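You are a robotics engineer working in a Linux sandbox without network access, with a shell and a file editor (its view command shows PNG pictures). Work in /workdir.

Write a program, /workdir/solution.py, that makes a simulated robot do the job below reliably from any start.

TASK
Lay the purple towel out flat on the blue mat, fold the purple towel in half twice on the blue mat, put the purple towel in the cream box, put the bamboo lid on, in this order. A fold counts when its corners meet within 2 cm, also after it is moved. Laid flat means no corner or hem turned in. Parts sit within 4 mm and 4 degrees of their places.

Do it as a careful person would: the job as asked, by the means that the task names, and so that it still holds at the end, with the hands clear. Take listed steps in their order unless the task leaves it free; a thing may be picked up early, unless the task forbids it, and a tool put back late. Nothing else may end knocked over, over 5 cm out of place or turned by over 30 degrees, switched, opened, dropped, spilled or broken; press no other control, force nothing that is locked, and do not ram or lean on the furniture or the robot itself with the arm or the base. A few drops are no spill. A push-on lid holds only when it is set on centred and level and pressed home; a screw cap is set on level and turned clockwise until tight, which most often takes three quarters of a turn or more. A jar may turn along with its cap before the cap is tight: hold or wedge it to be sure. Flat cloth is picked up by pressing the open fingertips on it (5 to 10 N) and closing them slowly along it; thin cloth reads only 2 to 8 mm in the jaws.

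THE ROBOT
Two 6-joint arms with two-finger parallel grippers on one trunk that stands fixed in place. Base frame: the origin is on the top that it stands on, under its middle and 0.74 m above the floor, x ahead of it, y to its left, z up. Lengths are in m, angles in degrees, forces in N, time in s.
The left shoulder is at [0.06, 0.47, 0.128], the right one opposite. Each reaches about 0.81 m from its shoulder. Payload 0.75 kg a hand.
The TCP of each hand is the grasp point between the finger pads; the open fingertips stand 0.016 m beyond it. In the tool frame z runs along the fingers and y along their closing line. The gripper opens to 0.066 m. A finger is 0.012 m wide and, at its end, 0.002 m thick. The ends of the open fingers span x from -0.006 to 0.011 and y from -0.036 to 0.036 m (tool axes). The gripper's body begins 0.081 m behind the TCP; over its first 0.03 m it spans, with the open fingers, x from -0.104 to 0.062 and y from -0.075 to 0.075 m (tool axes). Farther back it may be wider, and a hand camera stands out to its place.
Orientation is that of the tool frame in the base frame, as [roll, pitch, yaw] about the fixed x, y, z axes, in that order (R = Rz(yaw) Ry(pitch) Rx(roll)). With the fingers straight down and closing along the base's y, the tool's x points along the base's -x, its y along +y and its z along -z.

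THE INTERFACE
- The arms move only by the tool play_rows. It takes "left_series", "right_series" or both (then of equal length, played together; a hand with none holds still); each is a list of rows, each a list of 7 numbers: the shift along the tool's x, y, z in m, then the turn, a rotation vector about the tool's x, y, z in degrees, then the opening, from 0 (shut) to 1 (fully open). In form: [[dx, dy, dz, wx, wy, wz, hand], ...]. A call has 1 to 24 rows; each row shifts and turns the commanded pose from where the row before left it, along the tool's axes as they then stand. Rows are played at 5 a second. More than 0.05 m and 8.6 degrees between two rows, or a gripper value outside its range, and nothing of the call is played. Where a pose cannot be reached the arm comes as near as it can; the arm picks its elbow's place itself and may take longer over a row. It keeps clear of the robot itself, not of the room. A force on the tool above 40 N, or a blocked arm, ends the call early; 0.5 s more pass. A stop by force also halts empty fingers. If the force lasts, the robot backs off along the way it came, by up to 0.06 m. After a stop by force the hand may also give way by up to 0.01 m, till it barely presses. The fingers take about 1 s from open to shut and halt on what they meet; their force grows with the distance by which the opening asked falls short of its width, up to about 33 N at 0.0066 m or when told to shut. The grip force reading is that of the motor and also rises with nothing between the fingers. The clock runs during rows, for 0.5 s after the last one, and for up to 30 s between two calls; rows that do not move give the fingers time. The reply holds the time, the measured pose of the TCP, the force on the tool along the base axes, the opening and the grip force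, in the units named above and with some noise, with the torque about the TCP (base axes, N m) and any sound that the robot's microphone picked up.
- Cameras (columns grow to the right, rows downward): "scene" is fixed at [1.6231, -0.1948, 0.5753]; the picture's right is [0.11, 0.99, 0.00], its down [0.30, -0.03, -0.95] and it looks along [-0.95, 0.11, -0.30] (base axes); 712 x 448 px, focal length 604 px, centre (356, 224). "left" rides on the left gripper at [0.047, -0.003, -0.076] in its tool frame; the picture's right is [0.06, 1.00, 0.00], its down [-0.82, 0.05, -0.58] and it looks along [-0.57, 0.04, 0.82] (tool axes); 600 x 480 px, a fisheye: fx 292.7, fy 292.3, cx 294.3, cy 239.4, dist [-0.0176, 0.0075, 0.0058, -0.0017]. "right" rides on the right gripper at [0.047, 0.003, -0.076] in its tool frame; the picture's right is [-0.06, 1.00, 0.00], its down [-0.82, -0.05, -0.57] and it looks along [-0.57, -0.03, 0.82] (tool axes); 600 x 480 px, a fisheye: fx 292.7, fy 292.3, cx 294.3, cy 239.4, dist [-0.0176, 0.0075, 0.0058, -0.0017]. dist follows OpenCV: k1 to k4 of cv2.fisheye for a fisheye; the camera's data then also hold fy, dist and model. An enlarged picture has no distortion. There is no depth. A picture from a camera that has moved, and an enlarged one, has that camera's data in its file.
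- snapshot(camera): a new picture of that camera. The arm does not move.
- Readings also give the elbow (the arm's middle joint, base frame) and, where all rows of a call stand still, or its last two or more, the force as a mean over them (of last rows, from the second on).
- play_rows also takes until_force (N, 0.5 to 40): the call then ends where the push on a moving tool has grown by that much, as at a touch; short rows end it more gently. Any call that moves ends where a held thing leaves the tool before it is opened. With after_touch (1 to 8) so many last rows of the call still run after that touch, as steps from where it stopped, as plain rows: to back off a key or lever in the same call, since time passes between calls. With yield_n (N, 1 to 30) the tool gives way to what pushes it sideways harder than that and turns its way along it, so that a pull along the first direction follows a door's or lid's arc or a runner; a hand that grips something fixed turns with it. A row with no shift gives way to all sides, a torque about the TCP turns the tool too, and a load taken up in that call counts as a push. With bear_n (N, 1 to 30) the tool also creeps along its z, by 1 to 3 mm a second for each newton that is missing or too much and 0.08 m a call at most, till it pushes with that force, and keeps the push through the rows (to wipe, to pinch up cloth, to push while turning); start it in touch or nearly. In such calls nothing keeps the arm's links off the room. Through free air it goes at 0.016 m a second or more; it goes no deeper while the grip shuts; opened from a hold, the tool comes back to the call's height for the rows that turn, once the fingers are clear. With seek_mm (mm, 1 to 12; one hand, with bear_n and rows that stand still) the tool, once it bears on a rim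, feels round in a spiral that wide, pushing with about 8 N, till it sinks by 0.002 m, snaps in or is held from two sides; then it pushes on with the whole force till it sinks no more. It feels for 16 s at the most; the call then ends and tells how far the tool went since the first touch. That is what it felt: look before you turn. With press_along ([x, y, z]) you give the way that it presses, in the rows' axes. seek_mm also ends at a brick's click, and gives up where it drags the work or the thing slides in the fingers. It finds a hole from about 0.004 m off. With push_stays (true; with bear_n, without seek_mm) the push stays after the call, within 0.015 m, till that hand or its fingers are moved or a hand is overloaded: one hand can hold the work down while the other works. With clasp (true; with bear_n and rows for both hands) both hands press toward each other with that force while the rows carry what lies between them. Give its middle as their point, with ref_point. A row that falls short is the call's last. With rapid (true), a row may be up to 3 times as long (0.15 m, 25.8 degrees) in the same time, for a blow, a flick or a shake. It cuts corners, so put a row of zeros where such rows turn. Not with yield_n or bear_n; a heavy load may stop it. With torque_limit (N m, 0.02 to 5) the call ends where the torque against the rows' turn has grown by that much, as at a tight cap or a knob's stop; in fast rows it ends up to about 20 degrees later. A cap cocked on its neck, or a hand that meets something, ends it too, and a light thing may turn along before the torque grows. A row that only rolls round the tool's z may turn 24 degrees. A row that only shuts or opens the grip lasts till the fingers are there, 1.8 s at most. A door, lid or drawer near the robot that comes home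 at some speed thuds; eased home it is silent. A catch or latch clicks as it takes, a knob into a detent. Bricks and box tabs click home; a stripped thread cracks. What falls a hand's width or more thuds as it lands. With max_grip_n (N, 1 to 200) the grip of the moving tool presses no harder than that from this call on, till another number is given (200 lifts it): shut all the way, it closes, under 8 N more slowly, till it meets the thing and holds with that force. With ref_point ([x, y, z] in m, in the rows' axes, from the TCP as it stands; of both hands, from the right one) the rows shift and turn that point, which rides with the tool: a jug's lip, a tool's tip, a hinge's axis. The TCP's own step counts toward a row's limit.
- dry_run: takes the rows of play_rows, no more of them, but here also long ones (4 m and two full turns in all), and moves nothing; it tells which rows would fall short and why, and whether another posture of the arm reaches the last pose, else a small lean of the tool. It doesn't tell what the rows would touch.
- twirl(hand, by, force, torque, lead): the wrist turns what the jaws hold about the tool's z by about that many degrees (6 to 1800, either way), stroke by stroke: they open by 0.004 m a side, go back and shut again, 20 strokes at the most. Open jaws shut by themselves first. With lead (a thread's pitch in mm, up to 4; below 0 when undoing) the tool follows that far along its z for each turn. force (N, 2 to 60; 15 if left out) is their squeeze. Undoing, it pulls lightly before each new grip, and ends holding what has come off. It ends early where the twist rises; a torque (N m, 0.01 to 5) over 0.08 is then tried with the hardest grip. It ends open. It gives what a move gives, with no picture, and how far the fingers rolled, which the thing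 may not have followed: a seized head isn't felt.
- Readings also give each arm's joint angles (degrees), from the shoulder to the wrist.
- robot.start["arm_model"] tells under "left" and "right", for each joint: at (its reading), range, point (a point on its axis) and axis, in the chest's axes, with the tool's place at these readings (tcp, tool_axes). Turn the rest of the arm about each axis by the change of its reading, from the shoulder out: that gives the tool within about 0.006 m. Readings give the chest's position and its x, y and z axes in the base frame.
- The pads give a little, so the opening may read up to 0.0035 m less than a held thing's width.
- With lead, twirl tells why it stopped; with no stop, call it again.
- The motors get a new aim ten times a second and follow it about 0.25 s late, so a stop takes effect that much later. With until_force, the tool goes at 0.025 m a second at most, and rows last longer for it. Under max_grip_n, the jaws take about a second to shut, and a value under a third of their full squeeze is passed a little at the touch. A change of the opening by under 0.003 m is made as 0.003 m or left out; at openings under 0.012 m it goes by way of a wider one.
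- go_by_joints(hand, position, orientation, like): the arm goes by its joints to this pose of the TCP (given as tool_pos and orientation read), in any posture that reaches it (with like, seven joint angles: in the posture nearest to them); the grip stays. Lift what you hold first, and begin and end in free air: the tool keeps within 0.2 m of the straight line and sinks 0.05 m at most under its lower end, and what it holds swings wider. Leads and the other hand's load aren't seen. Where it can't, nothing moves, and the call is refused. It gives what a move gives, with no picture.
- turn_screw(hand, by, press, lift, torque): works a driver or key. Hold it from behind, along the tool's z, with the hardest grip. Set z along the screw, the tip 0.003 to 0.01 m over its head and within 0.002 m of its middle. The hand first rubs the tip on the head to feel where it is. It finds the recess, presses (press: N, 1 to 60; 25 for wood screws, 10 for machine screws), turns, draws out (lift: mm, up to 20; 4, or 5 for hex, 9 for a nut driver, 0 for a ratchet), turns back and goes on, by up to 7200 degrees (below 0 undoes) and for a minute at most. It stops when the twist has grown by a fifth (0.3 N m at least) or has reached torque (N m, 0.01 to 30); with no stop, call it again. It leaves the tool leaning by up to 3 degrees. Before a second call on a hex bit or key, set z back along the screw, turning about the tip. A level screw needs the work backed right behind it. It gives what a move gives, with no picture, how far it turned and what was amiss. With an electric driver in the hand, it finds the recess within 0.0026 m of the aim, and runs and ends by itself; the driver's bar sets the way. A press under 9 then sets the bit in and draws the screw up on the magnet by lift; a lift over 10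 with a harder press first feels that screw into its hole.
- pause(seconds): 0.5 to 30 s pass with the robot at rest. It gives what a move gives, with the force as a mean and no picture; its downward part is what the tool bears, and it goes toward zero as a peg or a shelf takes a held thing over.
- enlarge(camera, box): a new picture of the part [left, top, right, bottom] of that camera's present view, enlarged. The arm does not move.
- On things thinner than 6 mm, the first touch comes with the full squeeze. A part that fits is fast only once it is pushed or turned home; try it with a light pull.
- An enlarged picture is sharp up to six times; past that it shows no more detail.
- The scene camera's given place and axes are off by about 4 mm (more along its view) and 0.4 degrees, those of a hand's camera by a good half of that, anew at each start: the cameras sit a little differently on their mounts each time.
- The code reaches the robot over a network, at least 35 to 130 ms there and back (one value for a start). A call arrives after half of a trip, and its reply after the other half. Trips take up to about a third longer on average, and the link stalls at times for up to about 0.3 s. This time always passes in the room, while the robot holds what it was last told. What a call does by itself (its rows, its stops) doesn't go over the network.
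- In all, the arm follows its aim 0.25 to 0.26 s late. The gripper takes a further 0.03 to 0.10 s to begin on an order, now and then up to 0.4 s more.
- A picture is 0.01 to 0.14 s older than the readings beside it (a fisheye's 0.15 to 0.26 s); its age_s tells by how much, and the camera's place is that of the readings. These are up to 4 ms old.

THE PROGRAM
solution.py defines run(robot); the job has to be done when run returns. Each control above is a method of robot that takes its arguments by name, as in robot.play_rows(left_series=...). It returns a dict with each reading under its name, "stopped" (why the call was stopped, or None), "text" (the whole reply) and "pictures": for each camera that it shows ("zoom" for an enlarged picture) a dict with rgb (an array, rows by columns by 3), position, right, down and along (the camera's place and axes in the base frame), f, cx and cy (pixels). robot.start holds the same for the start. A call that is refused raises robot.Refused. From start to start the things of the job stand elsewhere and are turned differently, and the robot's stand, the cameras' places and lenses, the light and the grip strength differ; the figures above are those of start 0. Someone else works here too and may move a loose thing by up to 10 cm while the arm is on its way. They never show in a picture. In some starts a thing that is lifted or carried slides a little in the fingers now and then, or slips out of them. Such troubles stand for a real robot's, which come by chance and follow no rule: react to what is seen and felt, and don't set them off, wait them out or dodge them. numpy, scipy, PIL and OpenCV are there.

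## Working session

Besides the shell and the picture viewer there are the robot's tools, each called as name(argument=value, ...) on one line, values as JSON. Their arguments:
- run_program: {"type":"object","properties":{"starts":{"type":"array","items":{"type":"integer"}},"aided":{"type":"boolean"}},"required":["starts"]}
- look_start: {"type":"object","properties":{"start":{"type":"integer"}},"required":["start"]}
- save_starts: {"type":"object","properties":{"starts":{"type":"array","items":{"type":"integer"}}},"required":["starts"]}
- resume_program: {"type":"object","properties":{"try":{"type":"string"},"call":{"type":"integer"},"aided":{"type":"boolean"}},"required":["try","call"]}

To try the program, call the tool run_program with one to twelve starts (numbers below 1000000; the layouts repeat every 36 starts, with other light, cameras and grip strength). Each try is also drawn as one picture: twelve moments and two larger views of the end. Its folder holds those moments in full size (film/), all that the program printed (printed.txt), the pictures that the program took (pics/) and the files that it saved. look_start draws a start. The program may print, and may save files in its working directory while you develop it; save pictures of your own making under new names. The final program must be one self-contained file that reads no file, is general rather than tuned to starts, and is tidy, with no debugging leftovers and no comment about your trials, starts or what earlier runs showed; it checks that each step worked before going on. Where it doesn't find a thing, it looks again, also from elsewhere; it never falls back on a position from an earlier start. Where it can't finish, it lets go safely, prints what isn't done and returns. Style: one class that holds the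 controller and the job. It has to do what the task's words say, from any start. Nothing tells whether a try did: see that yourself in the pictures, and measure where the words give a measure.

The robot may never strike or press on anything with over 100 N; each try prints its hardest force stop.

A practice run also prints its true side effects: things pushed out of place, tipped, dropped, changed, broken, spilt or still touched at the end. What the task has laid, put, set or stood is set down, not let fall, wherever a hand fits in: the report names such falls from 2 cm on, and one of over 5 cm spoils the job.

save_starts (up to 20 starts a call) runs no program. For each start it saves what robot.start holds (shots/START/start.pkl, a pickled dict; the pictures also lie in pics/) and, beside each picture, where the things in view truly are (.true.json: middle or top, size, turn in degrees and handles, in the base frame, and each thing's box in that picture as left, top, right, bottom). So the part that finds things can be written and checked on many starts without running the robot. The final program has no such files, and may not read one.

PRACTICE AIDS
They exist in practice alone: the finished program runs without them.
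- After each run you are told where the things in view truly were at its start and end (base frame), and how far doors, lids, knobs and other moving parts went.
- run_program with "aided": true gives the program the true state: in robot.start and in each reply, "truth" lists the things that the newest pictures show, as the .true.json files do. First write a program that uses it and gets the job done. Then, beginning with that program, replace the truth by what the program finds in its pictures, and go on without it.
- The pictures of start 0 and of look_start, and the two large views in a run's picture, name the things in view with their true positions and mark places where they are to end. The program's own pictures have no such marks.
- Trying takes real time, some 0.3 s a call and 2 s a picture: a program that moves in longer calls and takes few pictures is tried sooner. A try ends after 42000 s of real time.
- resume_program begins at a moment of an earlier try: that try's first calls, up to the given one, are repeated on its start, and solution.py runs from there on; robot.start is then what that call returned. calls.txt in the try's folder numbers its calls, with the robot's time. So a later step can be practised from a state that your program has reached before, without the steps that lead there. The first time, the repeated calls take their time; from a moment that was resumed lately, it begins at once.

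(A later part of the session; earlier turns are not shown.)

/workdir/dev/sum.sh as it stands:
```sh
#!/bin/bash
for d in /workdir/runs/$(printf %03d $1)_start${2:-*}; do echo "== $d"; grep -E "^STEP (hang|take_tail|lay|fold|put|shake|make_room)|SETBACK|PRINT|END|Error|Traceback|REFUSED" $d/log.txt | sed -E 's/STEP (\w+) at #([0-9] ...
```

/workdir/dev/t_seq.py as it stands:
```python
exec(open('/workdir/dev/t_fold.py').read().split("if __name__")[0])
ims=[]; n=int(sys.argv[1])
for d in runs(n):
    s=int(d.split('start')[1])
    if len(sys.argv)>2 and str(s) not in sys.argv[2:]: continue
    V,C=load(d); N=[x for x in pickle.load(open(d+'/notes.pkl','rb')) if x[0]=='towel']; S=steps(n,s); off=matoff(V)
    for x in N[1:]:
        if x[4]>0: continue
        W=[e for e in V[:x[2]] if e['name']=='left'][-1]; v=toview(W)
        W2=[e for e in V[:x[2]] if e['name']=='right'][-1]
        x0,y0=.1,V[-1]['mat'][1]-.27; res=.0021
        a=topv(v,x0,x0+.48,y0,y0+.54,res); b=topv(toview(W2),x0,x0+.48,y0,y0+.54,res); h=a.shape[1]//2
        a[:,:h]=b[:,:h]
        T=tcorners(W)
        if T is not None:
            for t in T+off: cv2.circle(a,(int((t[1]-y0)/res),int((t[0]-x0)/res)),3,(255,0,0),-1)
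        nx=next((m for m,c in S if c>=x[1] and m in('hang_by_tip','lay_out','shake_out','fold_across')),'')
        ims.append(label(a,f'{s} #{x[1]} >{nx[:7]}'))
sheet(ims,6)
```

```bash
cd /workdir/dev; ./sum.sh 65; for s in 44 45 46 47; do echo == $s; grep -E "GAP|MEET|INBOX" ../runs/065_start$s/log.txt | cut -c1-230; done
```

```text
== /workdir/runs/065_start44
make_room#9 hang_by_tip#19 take_tail#30 lay_by_diagonal#41 lay_out#53 lay_out#72 lay_out#93 fold_across#112 fold_along#142 put_in_box#169 SETBACK in put_in_box: the folds came apart in the box PRINT Trying again: the folds came apart in the box. shake_out#207 hang_by_tip#221 take_tail#234 lay_by_diagonal#244 hang_by_tip#256 take_tail#267 lay_by_diagonal#285 lay_out#297 fold_across#316 fold_along#345 shake_out#373 hang_by_tip#387 take_tail#400 lay_by_diagonal#411 lay_out#423 Traceback (most recent call last): END 641.0 
== /workdir/runs/065_start45
make_room#12 hang_by_tip#19 take_tail#30 lay_by_diagonal#40 lay_out#52 lay_out#72 lay_out#93 fold_across#112 fold_along#141 put_in_box#169 put_lid_on#201 SETBACK in grip_knob: the fingers missed the knob SETBACK in put_lid_on: the fingers missed the knob PRINT Trying again: the fingers missed the knob. put_lid_on#219 SETBACK in work_in: the lid does not find its seat SETBACK in put_lid_on: the lid does not find its seat PRINT Trying again: the lid does not find its seat. put_lid_back#257 put_lid_on#262 PRINT The job is done. END 398.9 
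== /workdir/runs/065_start46
make_room#12 hang_by_tip#23 take_tail#34 lay_by_diagonal#44 lay_out#56 lay_out#77 fold_across#98 fold_along#129 put_in_box#162 SETBACK in put_in_box: the folds came apart in the box PRINT Trying again: the folds came apart in the box. shake_out#201 hang_by_tip#215 SETBACK in hang_by_tip: the towel did not hang by a corner SETBACK in spread: the towel did not hang by a corner PRINT Trying again: the towel did not hang by a corner. shake_out#239 SETBACK in shake_out: the load slipped out of the fingers SETBACK in spread: the load slipped out of the fingers PRINT Trying again: the load slipped out of the fingers. hang_by_tip#251 take_tail#266 lay_by_diagonal#279 lay_out#291 lay_out#312 lay_out#331 fold_across#350 fold_along#379 put_in_box#411 Traceback (most recent call last): END 640.9 
== /workdir/runs/065_start47
make_room#12 hang_by_tip#35 take_tail#46 lay_by_diagonal#59 lay_out#71 fold_across#90 fold_along#118 shake_out#145 hang_by_tip#163 take_tail#175 lay_by_diagonal#188 lay_out#200 lay_out#219 lay_out#240 fold_across#261 shake_out#290 hang_by_tip#304 take_tail#317 lay_by_diagonal#328 hang_by_tip#340 take_tail#351 lay_by_diagonal#363 hang_by_tip#375 take_tail#388 lay_by_diagonal#398 hang_by_tip#410 take_tail#421 lay_by_diagonal#431 Traceback (most recent call last): END 640.8 
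== 44
  GAP [2.3, 13.8] 14.0
  GAP [-6.0, -3.3] 6.9
  MEET True 1 sides [0.397, 0.14, 0.387, 0.134] [0.0, 0.0] corners [[0.217, -0.082, 0.017], [0.223, 0.31, 0.01], [0.222, 0.324, 0.005], [0.214, -0.074, 0.005]] open 0.52
  GAP [-3.1, 12.1] 12.5
  MEET True 2 sides [0.189, 0.141, 0.182, 0.144] [0.0, 0.0] corners [[0.209, -0.05, 0.01], [0.21, -0.045, 0.015], [0.21, -0.038, 0.021], [0.209, -0.045, 0.004]] open 0.26
  GAP [-6.7, 23.2] 24.1
  MEET False 2 sides [0.147, 0.179, 0.131, 0.181] [0.0, np.float64(0.0025)] corners [[0.418, -0.291, 0.013], [0.411, -0.293, 0.02], [0.394, -0.297, 0.026], [0.416, -0.286, 0.008]] open 0.24
  INBOX corners [[0.418, -0.291, 0.013], [0.411, -0.293, 0.02], [0.394, -0.297, 0.026], [0.416, -0.286, 0.008]] open 0.24
  GAP [-2.5, 16.1] 16.3
  GAP [-4.5, -2.6] 5.2
  MEET True 1 sides [0.401, 0.142, 0.387, 0.136] [0.0, np.float64(0.0025)] corners [[0.236, 0.318, 0.003], [0.219, -0.08, 0.003], [0.223, -0.095, 0.009], [0.233, 0.302, 0.013]] open 0.51
  GAP [6.2, 28.3] 29.0
  MEET False 2 sides [0.192, 0.139, 0.181, 0.145] [0.0, np.float64(0.005)] corners [[0.229, -0.023, 0.044], [0.208, -0.034, 0.003], [0.211, -0.046, 0.008], [0.211, -0.044, 0.016]] open 0.27
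== 45
  GAP [-7.4, 13.5] 15.4
  GAP [-2.1, -5.1] 5.5
  MEET True 1 sides [0.4, 0.139, 0.386, 0.138] [0.0, 0.0] corners [[0.239, -0.067, 0.016], [0.232, 0.329, 0.019], [0.233, 0.342, 0.008], [0.235, -0.056, 0.004]] open 0.52
  GAP [7.9, 13.0] 15.2
  MEET True 2 sides [0.188, 0.142, 0.187, 0.139] [0.0, 0.0] corners [[0.223, -0.015, 0.009], [0.226, -0.015, 0.016], [0.235, -0.002, 0.026], [0.222, -0.008, 0.003]] open 0.27
  GAP [5.6, 19.1] 19.9
  MEET True 2 sides [0.141, 0.174, 0.134, 0.183] [0.0, 0.0] corners [[0.45, -0.257, 0.011], [0.451, -0.259, 0.017], [0.438, -0.254, 0.036], [0.445, -0.255, 0.008]] open 0.24
  INBOX corners [[0.45, -0.257, 0.011], [0.451, -0.259, 0.017], [0.438, -0.254, 0.036], [0.445, -0.255, 0.008]] open 0.24
== 46
  GAP [-0.1, 17.9] 17.9
  GAP [0.2, -5.5] 5.5
  MEET True 1 sides [0.398, 0.141, 0.386, 0.135] [0.0, 0.0] corners [[0.218, -0.095, 0.018], [0.214, 0.297, 0.016], [0.213, 0.315, 0.003], [0.214, -0.083, 0.006]] open 0.53
  GAP [-4.5, 13.8] 14.5
  MEET True 2 sides [0.187, 0.137, 0.185, 0.138] [0.0, 0.0] corners [[0.203, -0.039, 0.01], [0.206, -0.039, 0.015], [0.201, -0.026, 0.02], [0.201, -0.033, 0.004]] open 0.27
  INBOX corners [[0.387, -0.273, 0.01], [0.388, -0.273, 0.016], [0.373, -0.292, 0.027], [0.379, -0.277, 0.008]] open 0.25
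  GAP [-7.2, 15.5] 17.1
  GAP [-1.1, -3.8] 3.9
  MEET True 1 sides [0.4, 0.137, 0.392, 0.136] [0.0, 0.0] corners [[0.199, -0.075, 0.01], [0.222, 0.32, 0.003], [0.22, 0.306, 0.019], [0.2, -0.088, 0.019]] open 0.52
  GAP [-0.6, 3.7] 3.7
  MEET True 2 sides [0.189, 0.14, 0.188, 0.138] [0.0, 0.0] corners [[0.192, -0.03, 0.003], [0.194, -0.037, 0.025], [0.193, -0.04, 0.016], [0.192, -0.041, 0.01]] open 0.26
  INBOX corners [[0.192, -0.03, 0.003], [0.194, -0.037, 0.025], [0.194, -0.04, 0.015], [0.192, -0.041, 0.01]] open 0.26
== 47
  GAP [-1.8, 15.8] 15.9
  GAP [-1.1, -5.0] 5.1
  MEET True 1 sides [0.399, 0.141, 0.389, 0.135] [0.0, 0.0] corners [[0.219, -0.132, 0.02], [0.241, 0.263, 0.017], [0.241, 0.276, 0.003], [0.216, -0.121, 0.008]] open 0.52
  GAP [15.2, 11.2] 18.9
  MEET False 2 sides [0.188, 0.145, 0.183, 0.136] [0.0, np.float64(0.0025)] corners [[0.203, -0.076, 0.013], [0.212, -0.076, 0.018], [0.219, -0.064, 0.024], [0.203, -0.069, 0.007]] open 0.27
  GAP [-8.3, 16.7] 18.7
  MEET False 1 sides [0.397, 0.138, 0.384, 0.138] [np.float64(-0.0025), np.float64(0.0025)] corners [[0.23, -0.129, 0.003], [0.236, 0.268, 0.003], [0.232, 0.253, 0.018], [0.236, -0.142, 0.011]] open 0.52
```

```bash
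cd /workdir/dev; python t_rel.py 65 2>&1 | cut -c1-200; python t_fold.py 65 fold_along 2>&1 | cut -c1-170
```

```text
-- 65 44 173
180 o66.0 tilt 18 tip[247 -16 11] bottom-tip(in,side,z)[-29 38 -7] rel[[-6 0 6] [-1 -1 11] [6 -1 17]] spread 12
181 o12.5 tilt 29 tip[251 19 8] bottom-tip(in,side,z)[-23 29 -3] rel[[-3 4 7] [-8 2 19] [0 5 40]] spread 9
183 o11.4 tilt 44 tip[250 97 245] bottom-tip(in,side,z)[-18 30 -12] rel[[-6 6 7] [-12 6 14] [-10 12 42]] spread 16
191 o13.8 tilt 19 tip[373 -245 22] bottom-tip(in,side,z)[-19 35 -5] rel[[-2 5 9] [-4 4 18] [8 11 43]] spread 14
192 o66.0 tilt 8 tip[390 -243 11] bottom-tip(in,side,z)[-28 36 -3] rel[[-3 5 5] [6 8 15] [38 14 32]] spread 42
193 o66.0 tilt 3 tip[390 -250 59] bottom-tip(in,side,z)[-34 29 -51] rel[[-3 4 5] [3 8 12] [19 16 18]] spread 25
-- 65 45 173
181 o66.0 tilt 19 tip[268 12 11] bottom-tip(in,side,z)[-21 46 -8] rel[[-7 -1 6] [-7 -4 13] [6 -13 23]] spread 18
182 o12.9 tilt 29 tip[271 49 9] bottom-tip(in,side,z)[-12 40 -3] rel[[-6 -2 2] [-14 2 32] [4 -6 44]] spread 20
184 o12.6 tilt 50 tip[271 117 245] bottom-tip(in,side,z)[-5 37 -15] rel[[-6 0 1] [-22 10 25] [-13 4 45]] spread 24
191 o11.1 tilt 20 tip[411 -221 30] bottom-tip(in,side,z)[-8 28 -4] rel[[-5 0 5] [-11 0 28] [7 0 44]] spread 18
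192 o13.8 tilt 20 tip[409 -221 18] bottom-tip(in,side,z)[-9 29 -2] rel[[-5 1 5] [-10 0 29] [9 -1 44]] spread 19
193 o66.0 tilt 8 tip[430 -221 13] bottom-tip(in,side,z)[-6 34 -2] rel[[-5 2 4] [-3 5 14] [18 -7 41]] spread 24
194 o66.0 tilt 3 tip[427 -224 61] bottom-tip(in,side,z)[-21 29 -53] rel[[-5 2 3] [-6 3 9] [7 0 28]] spread 14
-- 65 46 166
174 o65.8 tilt 20 tip[245 -9 14] bottom-tip(in,side,z)[-25 41 -10] rel[[-7 -3 4] [-7 -3 13] [7 3 16]] spread 15
175 o13.0 tilt 28 tip[247 21 10] bottom-tip(in,side,z)[-14 34 -5] rel[[-4 -4 0] [-9 1 19] [11 9 48]] spread 22
177 o12.4 tilt 45 tip[247 90 245] bottom-tip(in,side,z)[-9 33 -15] rel[[-4 -5 0] [-13 5 16] [-2 17 48]] spread 22
185 o12.5 tilt 20 tip[334 -249 21] bottom-tip(in,side,z)[-17 28 -4] rel[[-3 -5 0] [-4 3 20] [30 4 53]] spread 34
186 o66.0 tilt 9 tip[352 -244 12] bottom-tip(in,side,z)[-16 35 2] rel[[-6 -1 2] [-4 2 13] [46 -11 53]] spread 53
187 o66.0 tilt 3 tip[349 -248 64] bottom-tip(in,side,z)[-26 32 -56] rel[[-8 -3 2] [-9 -3 8] [8 14 18]] spread 24
-- 65 46 415
Traceback (most recent call last):
  File "/workdir/dev/t_rel.py", line 19, in <module>
    for d in runs(n): rel(int(n),int(d.split('start')[1]))
                      ~~~^^^^^^^^^^^^^^^^^^^^^^^^^^^^^^^^^
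  File "/workdir/dev/t_rel.py", line 13, in rel
    if (not seen and (C[i+1][0]!='play_rows' or C[i+1][2]['right_opening']>0.06)) or (tip(c,'right')[2]>0.11 and c[2]['right_opening']<0.06 and tip(c,'right')[2]<0.2) or (0.03<tip(c,'right')[2]<0.11 a
                      ~^^^^^
IndexError: list index out of range
-- 65 44 fold_along 142
143 l[278, 306, 64] o46.0 r[282, -366, 235] o45.9 [[217 -82 17] [223 310 10] [222 324 5] [214 -74 5]]
146 l[276, 310, 24] o46.0 [[217 -82 17] [223 310 10] [222 324 5] [214 -74 5]]
147 l[277, 313, 9] o46.0 [[217 -82 17] [223 310 10] [222 324 5] [214 -74 5]]
148 l[279, 310, 5] o4.7 [[215 -69 17] [229 322 18] [229 330 17] [211 -63 5]]
149 l[270, 318, 41] o4.3 [[218 -62 17] [217 320 54] [216 326 52] [214 -57 5]]
150 l[278, 327, 44] o4.2 [[215 -51 17] [224 330 56] [224 335 54] [212 -46 5]]
151 l[278, 125, 125] o4.2 [[215 -50 17] [222 124 137] [223 130 136] [211 -45 5]]
154 l[274, -8, 51] o4.2 [[214 -50 17] [220 -15 65] [220 -9 65] [211 -45 5]]
155 l[271, -16, 31] o4.2 [[213 -50 15] [219 -29 44] [219 -23 46] [211 -45 5]]
156 l[269, -15, 27] o4.2 [[214 -50 15] [219 -30 41] [219 -25 44] [212 -45 5]]
157 l[265, -30, 18] o39.8 [[210 -50 11] [210 -46 16] [212 -39 22] [209 -45 5]]
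158 l[268, -41, 65] o39.7 [[209 -50 10] [210 -45 15] [210 -38 21] [209 -45 4]]
-- 65 44 fold_along 345
346 l[288, 297, 66] o46.0 r[280, -367, 232] o45.8 [[236 318 3] [219 -80 3] [223 -95 9] [233 302 13]]
349 l[289, 302, 24] o46.0 [[236 318 3] [219 -80 3] [223 -95 9] [233 302 13]]
350 l[288, 304, 8] o46.0 [[236 318 3] [219 -80 3] [223 -95 9] [233 302 13]]
351 l[290, 299, 4] o5.9 [[254 324 6] [217 -66 3] [220 -81 9] [243 312 24]]
352 l[281, 305, 40] o5.2 [[244 327 37] [217 -62 3] [220 -75 9] [233 304 64]]
353 l[290, 327, 40] o5.1 [[253 348 40] [212 -38 3] [215 -50 9] [241 326 61]]
354 l[295, 130, 126] o5.1 [[263 158 129] [211 -37 3] [215 -50 9] [243 126 144]]
357 l[272, -10, 54] o5.1 [[238 15 61] [211 -37 3] [215 -50 9] [221 -14 71]]
358 l[274, -21, 31] o5.1 [[239 0 44] [211 -37 3] [215 -50 9] [223 -29 48]]
359 l[271, -19, 27] o5.1 [[239 2 44] [211 -37 3] [214 -49 9] [221 -27 44]]
360 l[269, -15, 20] o5.1 [[243 5 42] [211 -35 3] [216 -47 15] [222 -28 40]]
361 l[264, -31, 19] o39.9 [[237 6 36] [208 -34 3] [211 -46 10] [212 -43 21]]
362 l[267, -41, 68] o39.8 [[229 -23 44] [208 -34 3] [211 -46 8] [211 -44 16]]
-- 65 45 fold_along 141
142 l[287, 327, 64] o45.9 r[275, -354, 235] o45.6 [[239 -67 16] [232 329 19] [233 342 8] [235 -56 4]]
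145 l[285, 331, 24] o45.9 [[239 -67 16] [232 329 19] [233 342 8] [235 -56 4]]
146 l[286, 332, 9] o45.9 [[239 -67 16] [232 329 19] [233 342 8] [235 -56 4]]
147 l[287, 328, 4] o7.8 [[235 -51 16] [242 337 32] [252 349 19] [232 -41 4]]
148 l[279, 338, 41] o4.5 [[233 -36 17] [232 331 69] [238 351 55] [230 -29 3]]
149 l[286, 354, 41] o4.5 [[227 -18 17] [239 347 68] [246 366 55] [224 -11 3]]
150 l[295, 152, 127] o4.5 [[227 -18 16] [248 141 150] [255 160 142] [224 -11 3]]
153 l[283, 29, 53] o4.5 [[227 -18 16] [237 15 77] [244 35 70] [224 -11 3]]
154 l[283, 19, 29] o4.5 [[226 -18 16] [237 4 52] [245 25 47] [224 -11 4]]
155 l[282, 18, 27] o4.5 [[226 -18 15] [236 3 51] [244 25 46] [224 -11 4]]
156 l[282, 19, 24] o4.5 [[226 -17 15] [237 3 48] [244 26 43] [224 -10 4]]
157 l[280, 3, 18] o40.5 [[223 -15 9] [228 -15 17] [239 -2 28] [222 -8 3]]
158 l[280, -7, 63] o40.5 [[223 -15 9] [226 -15 16] [235 -2 26] [222 -8 3]]
-- 65 46 fold_along 129
130 l[268, 297, 61] o45.8 r[282, -358, 230] o46.0 [[218 -95 18] [214 297 16] [213 315 3] [214 -83 6]]
133 l[269, 301, 27] o45.8 [[218 -95 18] [214 297 16] [213 315 3] [214 -83 6]]
134 l[269, 301, 22] o45.8 [[218 -95 18] [214 297 16] [213 315 3] [214 -83 6]]
135 l[269, 301, 10] o45.8 [[218 -95 18] [214 297 16] [213 315 3] [214 -83 6]]
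136 l[268, 295, 4] o7.0 [[216 -82 18] [232 286 39] [223 294 30] [212 -71 6]]
137 l[261, 304, 40] o4.6 [[214 -67 16] [219 296 71] [214 301 64] [210 -60 6]]
138 l[272, 328, 42] o4.6 [[205 -40 16] [229 319 70] [224 325 64] [203 -34 6]]
139 l[275, 126, 123] o4.6 [[205 -40 16] [232 114 148] [227 122 143] [202 -33 6]]
142 l[261, 2, 52] o4.6 [[205 -40 17] [217 -10 79] [214 0 77] [202 -33 6]]
143 l[263, -7, 30] o4.6 [[205 -40 17] [220 -22 56] [216 -12 57] [202 -33 6]]
144 l[261, -4, 25] o4.6 [[205 -40 14] [219 -20 51] [215 -11 52] [203 -33 6]]
145 l[258, -19, 20] o39.7 [[203 -40 10] [206 -40 15] [201 -26 20] [201 -33 4]]
146 l[262, -32, 72] o39.6 [[203 -39 10] [206 -39 15] [201 -26 20] [201 -33 4]]
-- 65 46 fold_along 379
380 l[276, 301, 60] o45.8 r[277, -356, 231] o46.0 [[199 -75 10] [222 320 3] [220 306 19] [200 -88 19]]
383 l[281, 305, 24] o45.8 [[199 -75 10] [222 320 3] [220 306 19] [200 -88 19]]
384 l[280, 305, 8] o45.8 [[199 -75 10] [222 320 3] [221 306 19] [200 -88 19]]
385 l[281, 301, 5] o8.0 [[198 -59 10] [243 332 3] [226 319 24] [199 -72 19]]
386 l[275, 309, 42] o5.3 [[200 -50 11] [240 336 33] [220 319 62] [202 -61 19]]
387 l[282, 326, 44] o5.2 [[197 -30 11] [249 355 34] [225 337 59] [199 -41 19]]
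388 l[266, 128, 121] o5.0 [[197 -29 11] [234 156 135] [207 112 135] [199 -41 19]]
391 l[261, -1, 52] o5.0 [[197 -29 11] [228 23 72] [200 -16 64] [199 -41 19]]
392 l[259, -8, 30] o5.0 [[197 -29 10] [227 14 53] [200 -27 41] [199 -40 18]]
393 l[257, -8, 25] o5.0 [[196 -29 8] [225 14 49] [200 -31 36] [198 -40 17]]
394 l[250, -25, 20] o40.6 [[192 -30 3] [197 -35 33] [195 -41 16] [192 -41 10]]
395 l[252, -36, 67] o40.4 [[192 -30 3] [194 -37 25] [193 -40 16] [192 -41 10]]
-- 65 47 fold_along 118
119 l[293, 254, 64] o45.9 r[277, -358, 237] o45.9 [[219 -132 20] [241 263 17] [241 276 3] [216 -121 8]]
122 l[293, 260, 23] o45.9 [[219 -132 20] [241 263 17] [241 276 3] [216 -121 8]]
123 l[294, 260, 8] o45.9 [[219 -132 20] [241 263 17] [241 276 3] [216 -121 8]]
124 l[295, 256, 4] o7.6 [[217 -118 20] [250 268 28] [250 264 14] [213 -107 8]]
125 l[287, 267, 39] o5.6 [[217 -108 19] [240 266 65] [242 279 43] [213 -100 8]]
126 l[300, 289, 43] o5.6 [[209 -81 18] [253 289 66] [256 302 47] [207 -73 8]]
127 l[291, 90, 123] o5.6 [[209 -80 19] [244 84 142] [250 106 129] [207 -72 8]]
130 l[270, -39, 55] o5.6 [[209 -80 19] [223 -42 76] [230 -28 68] [207 -72 8]]
131 l[268, -49, 29] o5.6 [[207 -79 15] [221 -57 49] [229 -41 44] [207 -72 8]]
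132 l[267, -47, 25] o5.6 [[207 -78 14] [221 -57 44] [227 -39 41] [206 -70 8]]
133 l[260, -63, 17] o40.6 [[204 -77 14] [213 -76 19] [221 -65 25] [204 -70 7]]
134 l[261, -76, 75] o40.3 [[203 -76 13] [212 -76 18] [219 -64 24] [203 -69 7]]
```

```bash
cd /workdir/dev; sed -i 's/sheet(ims,6)/sheet(ims,7)/' t_seq.py; python t_seq.py 65; for s in 44 45 46 47; do echo == $s; grep -E "PROGRESS" ../runs/065_start$s/log.txt | sed -E 's/quad \[\[.*\]\] sides/sides/' | cut -c1-170; done
```

```text
== 44
  PROGRESS (-1,) -> -1 sides [0.262, 0.091, 0.155, 0.17] area 0.0248 unseen 0 creases 987 flaws [1.7, 1.1, 3.3, 2.5, 0.9]
  PROGRESS (-1,) -> -1 sides [0.164, 0.266, 0.459, 0.274] area 0.0625 unseen 0 creases 961 flaws [2.0, 1.9, 0.5, 0.5]
  PROGRESS (-1,) -> -1 sides [0.385, 0.288, 0.385, 0.259] area 0.1112 unseen 0 creases 3 flaws [0.4, 1.2, 0.4, 0.4]
  PROGRESS (-1,) -> -1 sides [0.396, 0.292, 0.386, 0.266] area 0.1123 unseen 0 creases 113 flaws [0.2, 0.5, 0.6, 0.3]
  PROGRESS (-1,) -> 0 sides [0.389, 0.291, 0.391, 0.289] area 0.115 unseen 0 creases 0 flaws [0.5, 0.5, 0.5, 0.4]
  PROGRESS (0,) -> 1 sides [0.397, 0.14, 0.387, 0.134] area 0.0563 unseen 0 creases 389 flaws [0.6, 0.4, 0.9, 0.3]
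  PROGRESS (1,) -> 2 sides [0.189, 0.141, 0.182, 0.144] area 0.0281 unseen 0 creases 92 flaws [0.5, 1.2, 1.5, 0.5]
  PROGRESS (2,) -> -1 sides [0.149, 0.183, 0.13, 0.177] area 0.027 unseen 0 creases 148 flaws [0.2, 1.3, 0.9, 0.6]
  PROGRESS (-1,) -> -1 sides [0.059, 0.289, 0.067, 0.286] area 0.0269 unseen 0 creases 279 flaws [0.7, 1.6, 0.9, 1.8]
  PROGRESS (-1,) -> -1 sides [0.382, 0.062, 0.383, 0.272] area 0.0657 unseen 0 creases 382 flaws [0.4, 0.5, 0.9, 1.2, 3.1]
  PROGRESS (-1,) -> -1 sides [0.375, 0.239, 0.444, 0.052] area 0.0579 unseen 0 creases 636 flaws [0.5, 1.5, 1.6, 2.1, 1.8, 0.6]
  PROGRESS (-1,) -> 0 sides [0.39, 0.285, 0.39, 0.288] area 0.1139 unseen 0 creases 0 flaws [0.3, 0.5, 0.4, 0.6]
  PROGRESS (0,) -> 1 sides [0.401, 0.142, 0.387, 0.136] area 0.0564 unseen 0 creases 217 flaws [0.5, 0.3, 0.7, 0.5]
  PROGRESS (1,) -> -1 sides [0.192, 0.139, 0.181, 0.145] area 0.0276 unseen 0 creases 184 flaws [0.4, 1.4, 1.3, 0.4]
  PROGRESS (-1,) -> -1 sides [0.113, 0.385, 0.064, 0.374] area 0.0458 unseen 0 creases 456 flaws [2.2, 0.6, 1.8, 2.5]
  PROGRESS (-1,) -> -1 sides [0.302, 0.127, 0.47, 0.151] area 0.0458 unseen 0 creases 318 flaws [3.7, 2.7, 0.5]
== 45
  PROGRESS (-1,) -> -1 sides [0.268, 0.04, 0.193, 0.183] area 0.0258 unseen 0 creases 1052 flaws [1.2, 2.4, 3.2, 2.1, 0.6]
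  PROGRESS (-1,) -> -1 sides [0.169, 0.224, 0.448, 0.262] area 0.0576 unseen 0 creases 1016 flaws [0.3, 3.3, 1.8, 3.3, 0.6]
  PROGRESS (-1,) -> -1 sides [0.383, 0.284, 0.381, 0.259] area 0.1097 unseen 0 creases 7 flaws [0.4, 1.1, 0.8, 0.4]
  PROGRESS (-1,) -> -1 sides [0.396, 0.286, 0.384, 0.265] area 0.113 unseen 0 creases 113 flaws [0.2, 0.6, 0.8, 0.2]
  PROGRESS (-1,) -> 0 sides [0.388, 0.284, 0.388, 0.287] area 0.1137 unseen 0 creases 0 flaws [0.5, 0.4, 0.7, 0.4]
  PROGRESS (0,) -> 1 sides [0.4, 0.139, 0.386, 0.138] area 0.056 unseen 0 creases 193 flaws [0.4, 0.4, 1.0, 0.3]
  PROGRESS (1,) -> 2 sides [0.188, 0.142, 0.187, 0.139] area 0.0267 unseen 0 creases 204 flaws [0.8, 0.9, 0.2, 0.5]
== 46
  PROGRESS (-1,) -> -1 sides [0.146, 0.225, 0.178, 0.187] area 0.035 unseen 0 creases 1073 flaws [1.4, 2.7, 2.0, 0.6]
  PROGRESS (-1,) -> -1 sides [0.351, 0.101, 0.439, 0.074] area 0.0386 unseen 0 creases 197 flaws [3.5, 2.0, 1.5, 0.4]
  PROGRESS (-1,) -> -1 sides [0.361, 0.287, 0.386, 0.215] area 0.0934 unseen 0 creases 545 flaws [0.7, 0.4, 0.7, 0.6]
  PROGRESS (-1,) -> 0 sides [0.392, 0.288, 0.386, 0.289] area 0.1133 unseen 0 creases 0 flaws [0.3, 0.4, 0.5, 0.3]
  PROGRESS (0,) -> 1 sides [0.398, 0.141, 0.386, 0.135] area 0.0567 unseen 0 creases 610 flaws [0.7, 0.3, 0.7, 0.4]
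  PROGRESS (1,) -> 2 sides [0.187, 0.137, 0.185, 0.138] area 0.0275 unseen 0 creases 94 flaws [0.9, 0.7, 0.4, 0.5]
  PROGRESS (2,) -> -1 sides [0.146, 0.179, 0.143, 0.171] area 0.0272 unseen 0 creases 54 flaws [0.3, 1.4, 2.1, 2.0, 0.6]
  PROGRESS (-1,) -> -1 sides [0.074, 0.264, 0.121, 0.246] area 0.0326 unseen 0 creases 313 flaws [1.0, 1.5, 1.2, 0.6]
  PROGRESS (-1,) -> -1 sides [0.298, 0.063, 0.381, 0.128] area 0.0387 unseen 0 creases 99 flaws [2.0, 1.0, 2.7, 0.9]
  PROGRESS (-1,) -> -1 sides [0.3, 0.061, 0.385, 0.125] area 0.039 unseen 0 creases 91 flaws [1.2, 2.7, 0.9]
  PROGRESS (-1,) -> -1 sides [0.276, 0.125, 0.433, 0.17] area 0.051 unseen 0 creases 274 flaws [1.7, 1.4, 1.2, 0.4]
  PROGRESS (-1,) -> -1 sides [0.373, 0.262, 0.366, 0.151] area 0.0827 unseen 0 creases 334 flaws [0.9, 0.5, 0.6, 1.0]
  PROGRESS (-1,) -> -1 sides [0.393, 0.258, 0.38, 0.285] area 0.1089 unseen 0 creases 74 flaws [0.4, 0.5, 0.4, 0.5]
  PROGRESS (-1,) -> 0 sides [0.385, 0.288, 0.387, 0.282] area 0.1134 unseen 0 creases 0 flaws [0.5, 0.5, 0.7, 0.5]
  PROGRESS (0,) -> 1 sides [0.4, 0.137, 0.392, 0.136] area 0.056 unseen 0 creases 175 flaws [0.5, 0.4, 0.7, 0.6]
  PROGRESS (1,) -> 2 sides [0.189, 0.14, 0.188, 0.138] area 0.0278 unseen 0 creases 67 flaws [0.6, 0.3, 0.6, 0.4]
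== 47
  PROGRESS (-1,) -> -1 sides [0.262, 0.091, 0.151, 0.169] area 0.0239 unseen 46 creases 985 flaws [2.3, 1.4, 2.1, 2.3, 2.8]
  PROGRESS (-1,) -> -1 sides [0.176, 0.268, 0.465, 0.273] area 0.0658 unseen 0 creases 513 flaws [0.4, 2.3, 3.3, 0.6]
  PROGRESS (-1,) -> 0 sides [0.384, 0.291, 0.392, 0.286] area 0.1126 unseen 0 creases 0 flaws [0.7, 0.6, 0.5, 0.4]
  PROGRESS (0,) -> 1 sides [0.399, 0.141, 0.389, 0.135] area 0.0568 unseen 0 creases 394 flaws [0.5, 0.5, 0.6, 0.4]
  PROGRESS (1,) -> -1 sides [0.188, 0.145, 0.183, 0.136] area 0.0273 unseen 0 creases 510 flaws [0.7, 0.6, 0.7, 0.4]
  PROGRESS (-1,) -> -1 sides [0.079, 0.343, 0.105, 0.392] area 0.0504 unseen 0 creases 418 flaws [0.4, 2.3, 0.9]
  PROGRESS (-1,) -> -1 sides [0.331, 0.09, 0.45, 0.156] area 0.0492 unseen 0 creases 596 flaws [7.6, 0.7, 1.9, 0.5, 0.5]
  PROGRESS (-1,) -> -1 sides [0.374, 0.285, 0.389, 0.243] area 0.1009 unseen 0 creases 645 flaws [1.4, 0.4, 0.5, 0.4]
  PROGRESS (-1,) -> -1 sides [0.39, 0.288, 0.388, 0.263] area 0.1128 unseen 0 creases 114 flaws [0.4, 0.6, 0.7, 0.5]
  PROGRESS (-1,) -> 0 sides [0.387, 0.29, 0.39, 0.288] area 0.1151 unseen 0 creases 0 flaws [0.6, 0.6, 0.6, 0.4]
  PROGRESS (0,) -> -1 sides [0.397, 0.138, 0.384, 0.138] area 0.0559 unseen 0 creases 117 flaws [0.5, 0.4, 0.8, 0.6]
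  PROGRESS (-1,) -> -1 sides [0.075, 0.293, 0.08, 0.303] area 0.0385 unseen 0 creases 1057 flaws [1.5, 2.9, 1.9, 3.2, 13.2]
  PROGRESS (-1,) -> -1 sides [0.378, 0.14, 0.373, 0.155] area 0.0566 unseen 0 creases 581 flaws [0.9, 2.4, 0.9, 0.6]
  PROGRESS (-1,) -> -1 sides [0.376, 0.02, 0.407, 0.215] area 0.0519 unseen 0 creases 696 flaws [1.6, 2.8, 1.9, 1.0]
  PROGRESS (-1,) -> -1 sides [0.413, 0.034, 0.445, 0.047] area 0.0533 unseen 0 creases 1090 flaws [0.5, 1.4, 2.8, 0.6, 2.7, 0.4]
```

View /workdir/view/a.png

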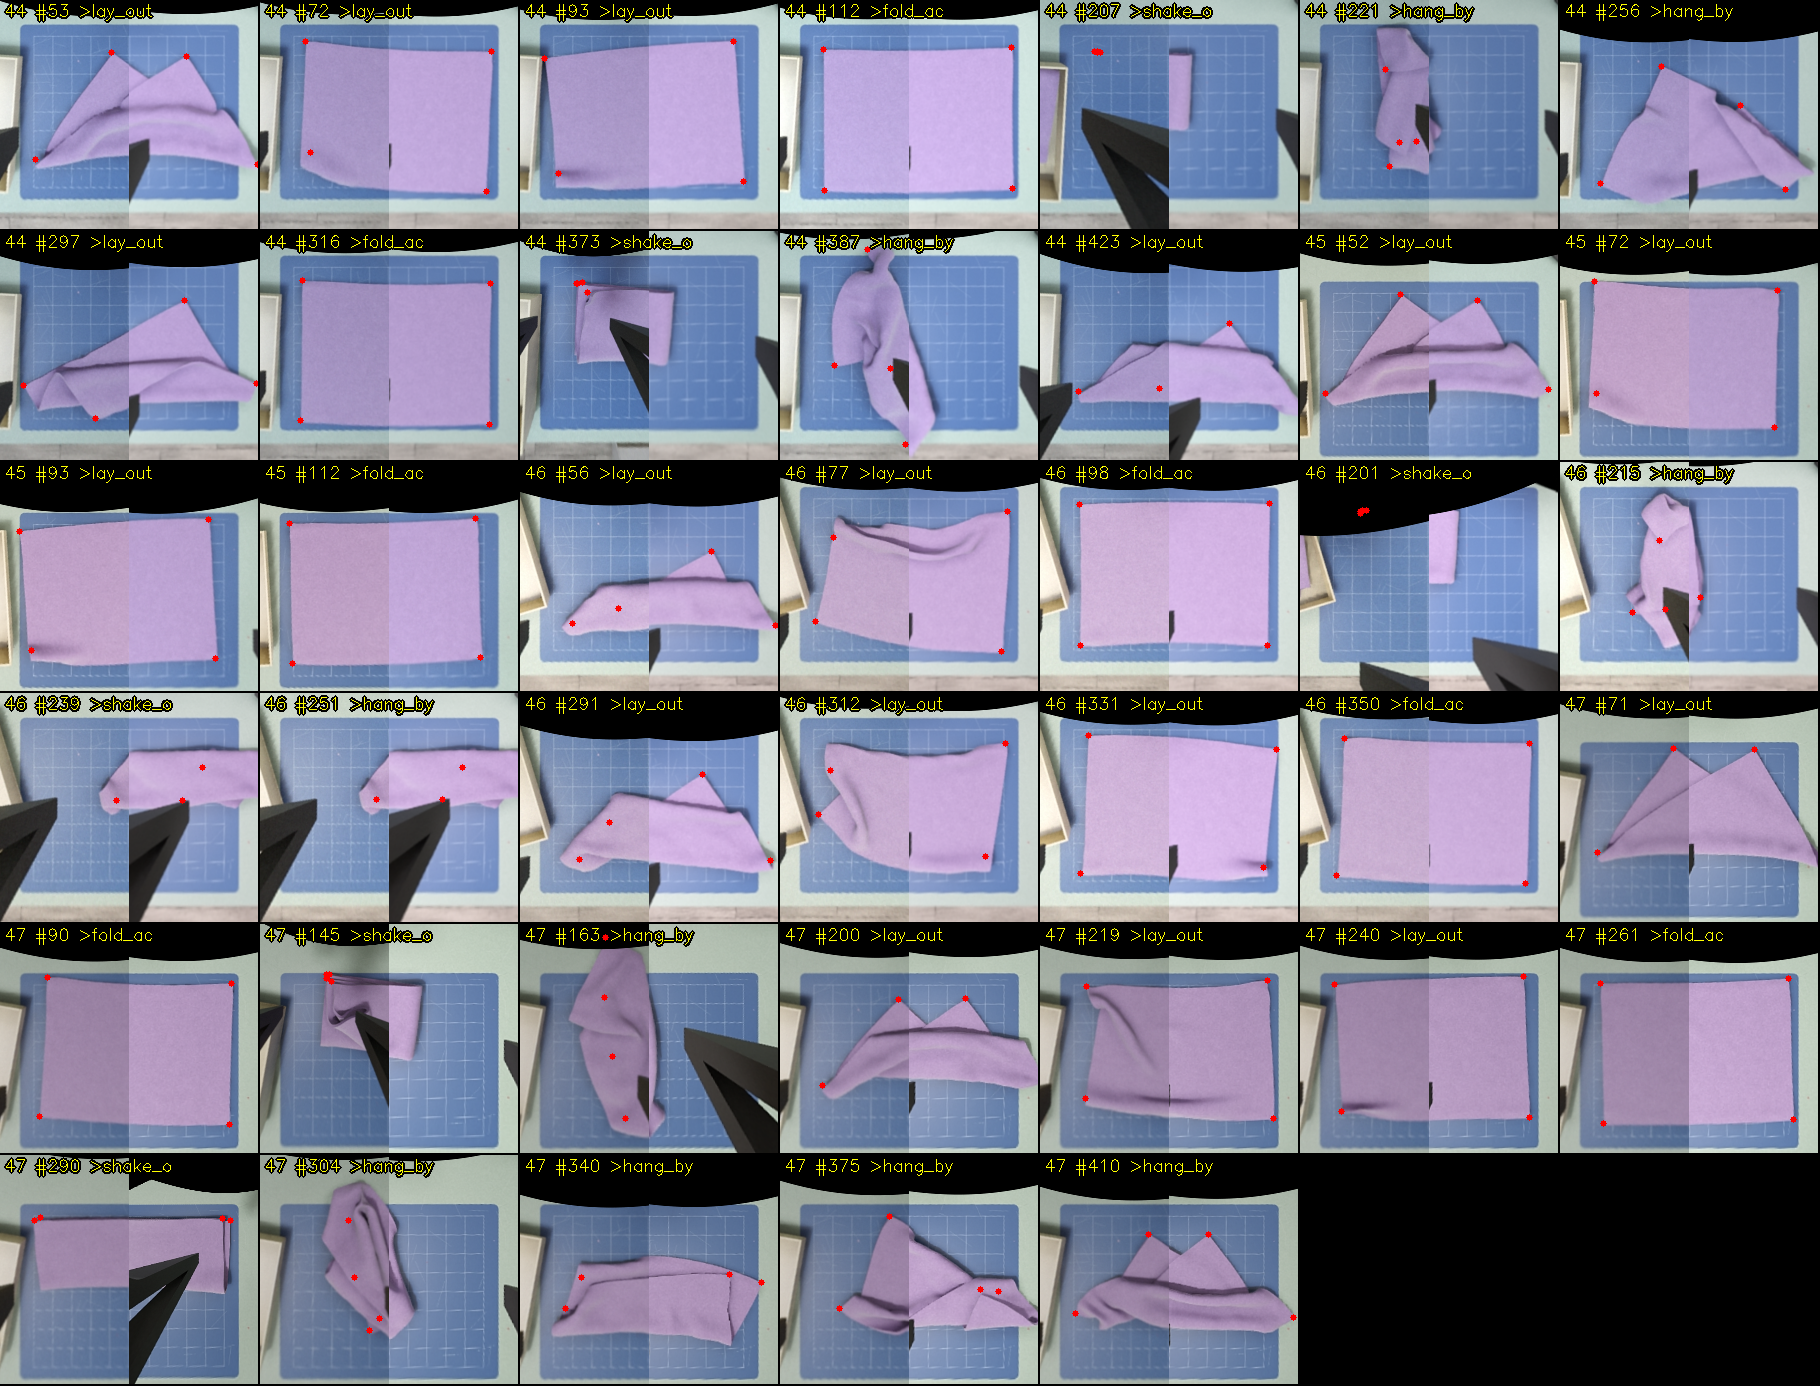

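```bash
cd /workdir/runs; for d in 054* 055* 056* 057* 058*; do echo == $d; grep -v '^ *$' $d/printed.txt | cut -c1-190 | head -40; done
```

```text
== 054_start15
start tip [248 -59 122] F [0.2, 0.1, 2.9] bottom [218 -34 4] rel [[-1 -6 6] [7 -11 12] [16 6 21]] mid [293 56 11] spread 21
corner over tip [251 -1 26] F [-0.4, -0.1, 2.9] bottom [218 -34 4] rel [[-1 -6 6] [7 -11 12] [16 6 21]] mid [293 56 11] spread 21
corner pressed tip [252 -1 22] F [-0.6, 1.4, 2.4] bottom [218 -34 4] rel [[-1 -6 6] [7 -11 12] [17 6 21]] mid [293 56 11] spread 22
corner drawn tip [246 -15 13] F [5.0, 10.5, 4.1] bottom [214 -47 5] rel [[-1 -6 6] [7 -11 13] [17 9 22]] mid [287 44 11] spread 23
corner up tip [243 -22 29] F [0.4, -0.4, -4.0] bottom [212 -52 4] rel [[0 -6 6] [7 -11 12] [15 5 20]] mid [285 41 11] spread 19
far over tip [318 0 25] F [0.7, 1.7, 3.1] bottom [212 -52 4] rel [[0 -6 6] [7 -11 12] [15 5 20]] mid [285 41 11] spread 19
far pressed tip [318 0 21] F [0.2, 2.1, 3.6] bottom [212 -52 4] rel [[0 -6 6] [7 -11 12] [15 5 20]] mid [285 41 11] spread 19
far drawn tip [315 -10 12] F [7.3, 13.0, 3.8] bottom [208 -54 4] rel [[-1 -6 6] [6 -12 12] [14 4 20]] mid [284 34 11] spread 18
far up tip [316 -17 26] F [-0.9, -1.1, -3.9] bottom [205 -56 4] rel [[-1 -5 6] [6 -11 12] [14 4 20]] mid [284 31 11] spread 17
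back over tip [256 -3 23] F [-4.6, -10.1, -0.1] bottom [205 -56 4] rel [[-1 -5 6] [6 -11 12] [14 4 20]] mid [284 31 11] spread 17
back pressed tip [256 -2 22] F [-3.9, -9.3, 0.3] bottom [205 -56 4] rel [[-1 -5 6] [6 -11 12] [14 4 20]] mid [284 31 11] spread 17
back drawn tip [257 10 17] F [-5.4, -12.4, 0.2] bottom [204 -49 4] rel [[-1 -5 6] [6 -11 12] [13 9 22]] mid [284 36 11] spread 21
back up tip [256 9 32] F [0.1, -2.7, -3.8] bottom [204 -49 4] rel [[-2 -6 6] [6 -11 12] [12 7 22]] mid [284 35 11] spread 19
before box tip [235 -79 129] F [-0.3, 0.7, 3.0] bottom [204 -49 4] rel [[-2 -6 6] [6 -11 12] [12 7 22]] mid [284 35 11] spread 19
the folds came apart in the box
in box tip [398 -315 122] F [-0.2, 0.5, 2.3] bottom [386 -344 8] rel [[-15 -3 5] [-7 2 10] [-22 13 32]] mid [307 -253 18] spread 26
ways [[ 0.3139  0.9494]
 [-0.9726  0.2325]] box [  0.3019  -0.2528   0.0528 -19.0261   0.2852   0.0991]
box corner over tip [340 -300 30] F [0.9, 1.9, 2.9] bottom [386 -345 9] rel [[-15 -2 5] [-7 2 10] [-23 11 22]] mid [307 -253 18] spread 25
box corner pressed tip [340 -300 29] F [1.1, 2.1, 3.5] bottom [386 -346 9] rel [[-15 -1 5] [-7 3 10] [-23 12 22]] mid [307 -253 18] spread 26
box corner drawn tip [349 -305 23] F [-7.8, -3.5, 0.8] bottom [387 -348 9] rel [[-14 -1 5] [-6 3 10] [-21 10 20]] mid [309 -255 17] spread 23
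box corner up tip [348 -306 45] F [-0.9, 0.0, -3.8] bottom [388 -349 9] rel [[-15 -1 5] [-7 4 9] [-23 9 21]] mid [309 -255 18] spread 25
end tip [287 -249 316] F [-5.5, -5.3, -6.7] bottom [388 -349 9] rel [[-15 -1 5] [-7 4 9] [-23 9 21]] mid [309 -255 18] spread 25
box [  0.3018  -0.2528   0.0522 -19.0007   0.7113  -0.1867] [([0.309, -0.244, 0.028], 71.0)]
== 055_start15
VARIANT {}
start o65.8 tip [231 -97 324] bottom-tip [-63 -13 -320] rel(out,side,z) [[6 -1 6] [11 7 12] [-6 16 21]] mid [293 56 11] top 0.029 spread 21
turned o65.8 tip [233 -97 323] bottom-tip [74 -160 -319] rel(out,side,z) [[-1 -6 6] [8 -12 12] [16 4 21]] mid [300 54 11] top 0.028 spread 20
inward [-0.0178  0.9998]
pinched o10.4 tip [302 17 12] bottom-tip [-39 -81 -8] rel(out,side,z) [[2 -14 14] [8 -19 17] [17 -5 27]] mid [304 56 13] top 0.046 spread 21
hanging o9.8 tip [293 103 268] bottom-tip [-36 -2 -64] rel(out,side,z) [[-24 -18 15] [-21 -36 17] [-14 -52 67]] mid [297 119 218] top 0.299 spread 54
stage 0 o9.8 tip [203 -223 212] bottom-tip [-69 -1 -46] rel(out,side,z) [[-16 -39 28] [-11 -47 26] [25 -75 58]] mid [210 -222 163] top 0.244 spread 79
stage 1 o9.8 tip [287 -252 128] bottom-tip [-69 0 -45] rel(out,side,z) [[-18 -37 27] [-12 -42 23] [20 -73 57]] mid [294 -251 80] top 0.161 spread 75
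stage 2 o9.8 tip [349 -266 31] bottom-tip [-59 19 -7] rel(out,side,z) [[0 -17 -10] [7 -42 -16] [12 -68 -5]] mid [328 -264 25] top 0.066 spread 69
open o55.2 tip [365 -271 23] bottom-tip [-39 14 -15] rel(out,side,z) [[3 -13 0] [13 -63 0] [17 -69 2]] mid [325 -263 23] top 0.057 spread 71
up o55.0 tip [369 -278 83] bottom-tip [-40 10 -72] rel(out,side,z) [[3 -16 -3] [14 -64 -3] [16 -73 5]] mid [329 -265 26] top 0.064 spread 74
end o65.9 tip [282 -246 311] bottom-tip [-132 13 -300] rel(out,side,z) [[3 -16 -3] [14 -64 -3] [16 -73 5]] mid [329 -265 26] top 0.064 spread 74
box [  0.3022  -0.2536   0.052  -18.8978   0.5989  -0.5272] [([0.309, -0.245, 0.028], 71.0)]
== 056_start15
VARIANT {}
start o65.8 tip [231 -97 324] bottom-tip [-63 -13 -320] rel(out,side,z) [[6 -1 6] [11 7 12] [-6 16 21]] mid [293 56 11] top 0.029 spread 21
turned o65.8 tip [232 -90 322] bottom-tip [249 -109 -318] rel(out,side,z) [[6 -1 6] [13 8 12] [-3 17 20]] mid [296 63 11] top 0.028 spread 20
inward [0.1941 0.981 ]
pinched o9.0 tip [277 2 11] bottom-tip [152 -83 -7] rel(out,side,z) [[5 -1 6] [12 7 12] [-4 16 20]] mid [297 66 12] top 0.038 spread 20
hanging o8.3 tip [293 96 235] bottom-tip [-14 -30 -196] rel(out,side,z) [[39 -52 26] [50 -48 38] [58 -42 66]] mid [305 116 163] top 0.256 spread 72
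stage 0 o8.3 tip [203 -220 211] bottom-tip [-51 -61 -186] rel(out,side,z) [[42 -21 12] [51 -10 20] [66 -7 44]] mid [211 -214 137] top 0.238 spread 66
stage 1 o8.3 tip [285 -254 127] bottom-tip [59 -83 -119] rel(out,side,z) [[12 -7 11] [21 8 12] [1 4 18]] mid [275 -241 64] top 0.155 spread 23
stage 2 o8.3 tip [351 -266 30] bottom-tip [131 -73 -22] rel(out,side,z) [[13 -6 12] [20 10 12] [-1 3 21]] mid [306 -246 20] top 0.058 spread 22
open o54.6 tip [366 -272 21] bottom-tip [141 -74 -13] rel(out,side,z) [[14 -6 11] [21 10 12] [0 4 21]] mid [314 -249 18] top 0.045 spread 23
up o54.7 tip [369 -277 86] bottom-tip [146 -78 -78] rel(out,side,z) [[13 -6 11] [20 10 12] [0 4 21]] mid [314 -250 17] top 0.038 spread 22
end o65.8 tip [282 -246 311] bottom-tip [53 -77 -303] rel(out,side,z) [[13 -6 11] [20 10 12] [0 4 21]] mid [314 -250 17] top 0.038 spread 22
box [  0.3065  -0.2547   0.0526 -18.7776   0.2235   0.0486] [([0.313, -0.246, 0.028], 71.0)]
== 057_start15
VARIANT {}
start o65.8 tip [231 -97 324] bottom-tip [63 13 -320] rel(out,side,z) [[-6 1 6] [-11 -7 12] [6 -16 21]] mid [293 56 11] top 0.029 spread 21
pressed o65.8 tip [283 22 14] bottom-tip [-56 65 -10] rel(out,side,z) [[-6 0 6] [-11 -8 13] [7 -19 25]] mid [293 56 11] top 0.03 spread 23
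pinched o17.4 tip [284 25 13] bottom-tip [-51 57 -9] rel(out,side,z) [[-6 0 6] [-9 -9 13] [8 -19 21]] mid [292 52 13] top 0.038 spread 24
hanging o15.5 tip [282 89 248] bottom-tip [10 41 -81] rel(out,side,z) [[-16 4 7] [-21 2 10] [-27 0 37]] mid [294 105 214] top 0.276 spread 27
stage 0 o15.0 tip [207 -229 176] bottom-tip [-9 54 -74] rel(out,side,z) [[-19 3 14] [-22 -1 17] [-28 -11 45]] mid [208 -221 139] top 0.2 spread 30
stage 1 o15.0 tip [275 -248 90] bottom-tip [-13 52 -74] rel(out,side,z) [[-16 5 14] [-20 0 17] [-26 -9 46]] mid [272 -237 57] top 0.114 spread 27
stage 2 o14.9 tip [338 -269 26] bottom-tip [49 60 -18] rel(out,side,z) [[-46 -7 -1] [-57 -6 0] [-88 -12 0]] mid [316 -252 24] top 0.058 spread 89
down o14.7 tip [337 -270 27] bottom-tip [50 59 -19] rel(out,side,z) [[-47 -8 -1] [-58 -6 0] [-89 -13 0]] mid [315 -252 24] top 0.058 spread 90
open o65.8 tip [345 -274 26] bottom-tip [77 57 -18] rel(out,side,z) [[-45 -6 -1] [-56 -3 0] [-106 -2 0]] mid [301 -248 23] top 0.057 spread 106
up o65.8 tip [343 -276 63] bottom-tip [79 55 -55] rel(out,side,z) [[-46 -6 -1] [-58 -4 0] [-106 1 0]] mid [301 -248 26] top 0.056 spread 106
end o65.8 tip [281 -247 315] bottom-tip [10 63 -307] rel(out,side,z) [[-46 -6 -1] [-58 -4 0] [-106 1 0]] mid [301 -248 26] top 0.057 spread 106
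== 058_start15
VARIANT {}
start o65.8 tip [231 -97 324] bottom-tip [63 13 -320] rel(out,side,z) [[-6 1 6] [-11 -7 12] [6 -16 21]] mid [293 56 11] top 0.029 spread 21
pinched o11.4 tip [285 8 12] bottom-tip [-30 41 -7] rel(out,side,z) [[-5 0 5] [-5 -4 11] [25 -2 50]] mid [297 64 13] top 0.055 spread 30
hanging o10.9 tip [274 84 259] bottom-tip [-17 43 -26] rel(out,side,z) [[-4 8 4] [-8 1 9] [6 9 47]] mid [283 87 202] top 0.292 spread 16
half o10.7 tip [283 -258 104] bottom-tip [-36 43 -3] rel(out,side,z) [[3 7 7] [0 1 11] [28 0 42]] mid [272 -240 58] top 0.143 spread 28
laid o10.7 tip [332 -270 29] bottom-tip [-38 41 2] rel(out,side,z) [[5 9 4] [1 3 8] [30 3 37]] mid [299 -246 23] top 0.068 spread 30
down o10.7 tip [330 -269 27] bottom-tip [-38 41 2] rel(out,side,z) [[5 9 4] [1 3 7] [32 3 38]] mid [299 -246 22] top 0.067 spread 32
half open o39.0 tip [338 -272 13] bottom-tip [-46 43 -2] rel(out,side,z) [[3 7 7] [-1 -3 10] [16 -1 35]] mid [301 -247 19] top 0.052 spread 17
open o65.9 tip [352 -275 12] bottom-tip [-29 50 1] rel(out,side,z) [[4 6 9] [-4 -1 10] [12 -7 30]] mid [302 -245 18] top 0.049 spread 17
up o65.9 tip [355 -283 63] bottom-tip [-35 46 -55] rel(out,side,z) [[4 7 8] [-4 0 10] [10 -2 28]] mid [308 -248 19] top 0.043 spread 14
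end o65.9 tip [280 -244 314] bottom-tip [-118 58 -306] rel(out,side,z) [[4 7 8] [-4 0 10] [10 -2 28]] mid [308 -248 19] top 0.043 spread 14
box [  0.3015  -0.2525   0.0523 -19.192    0.5536  -0.6637] [([0.308, -0.244, 0.028], 71.0)]
```

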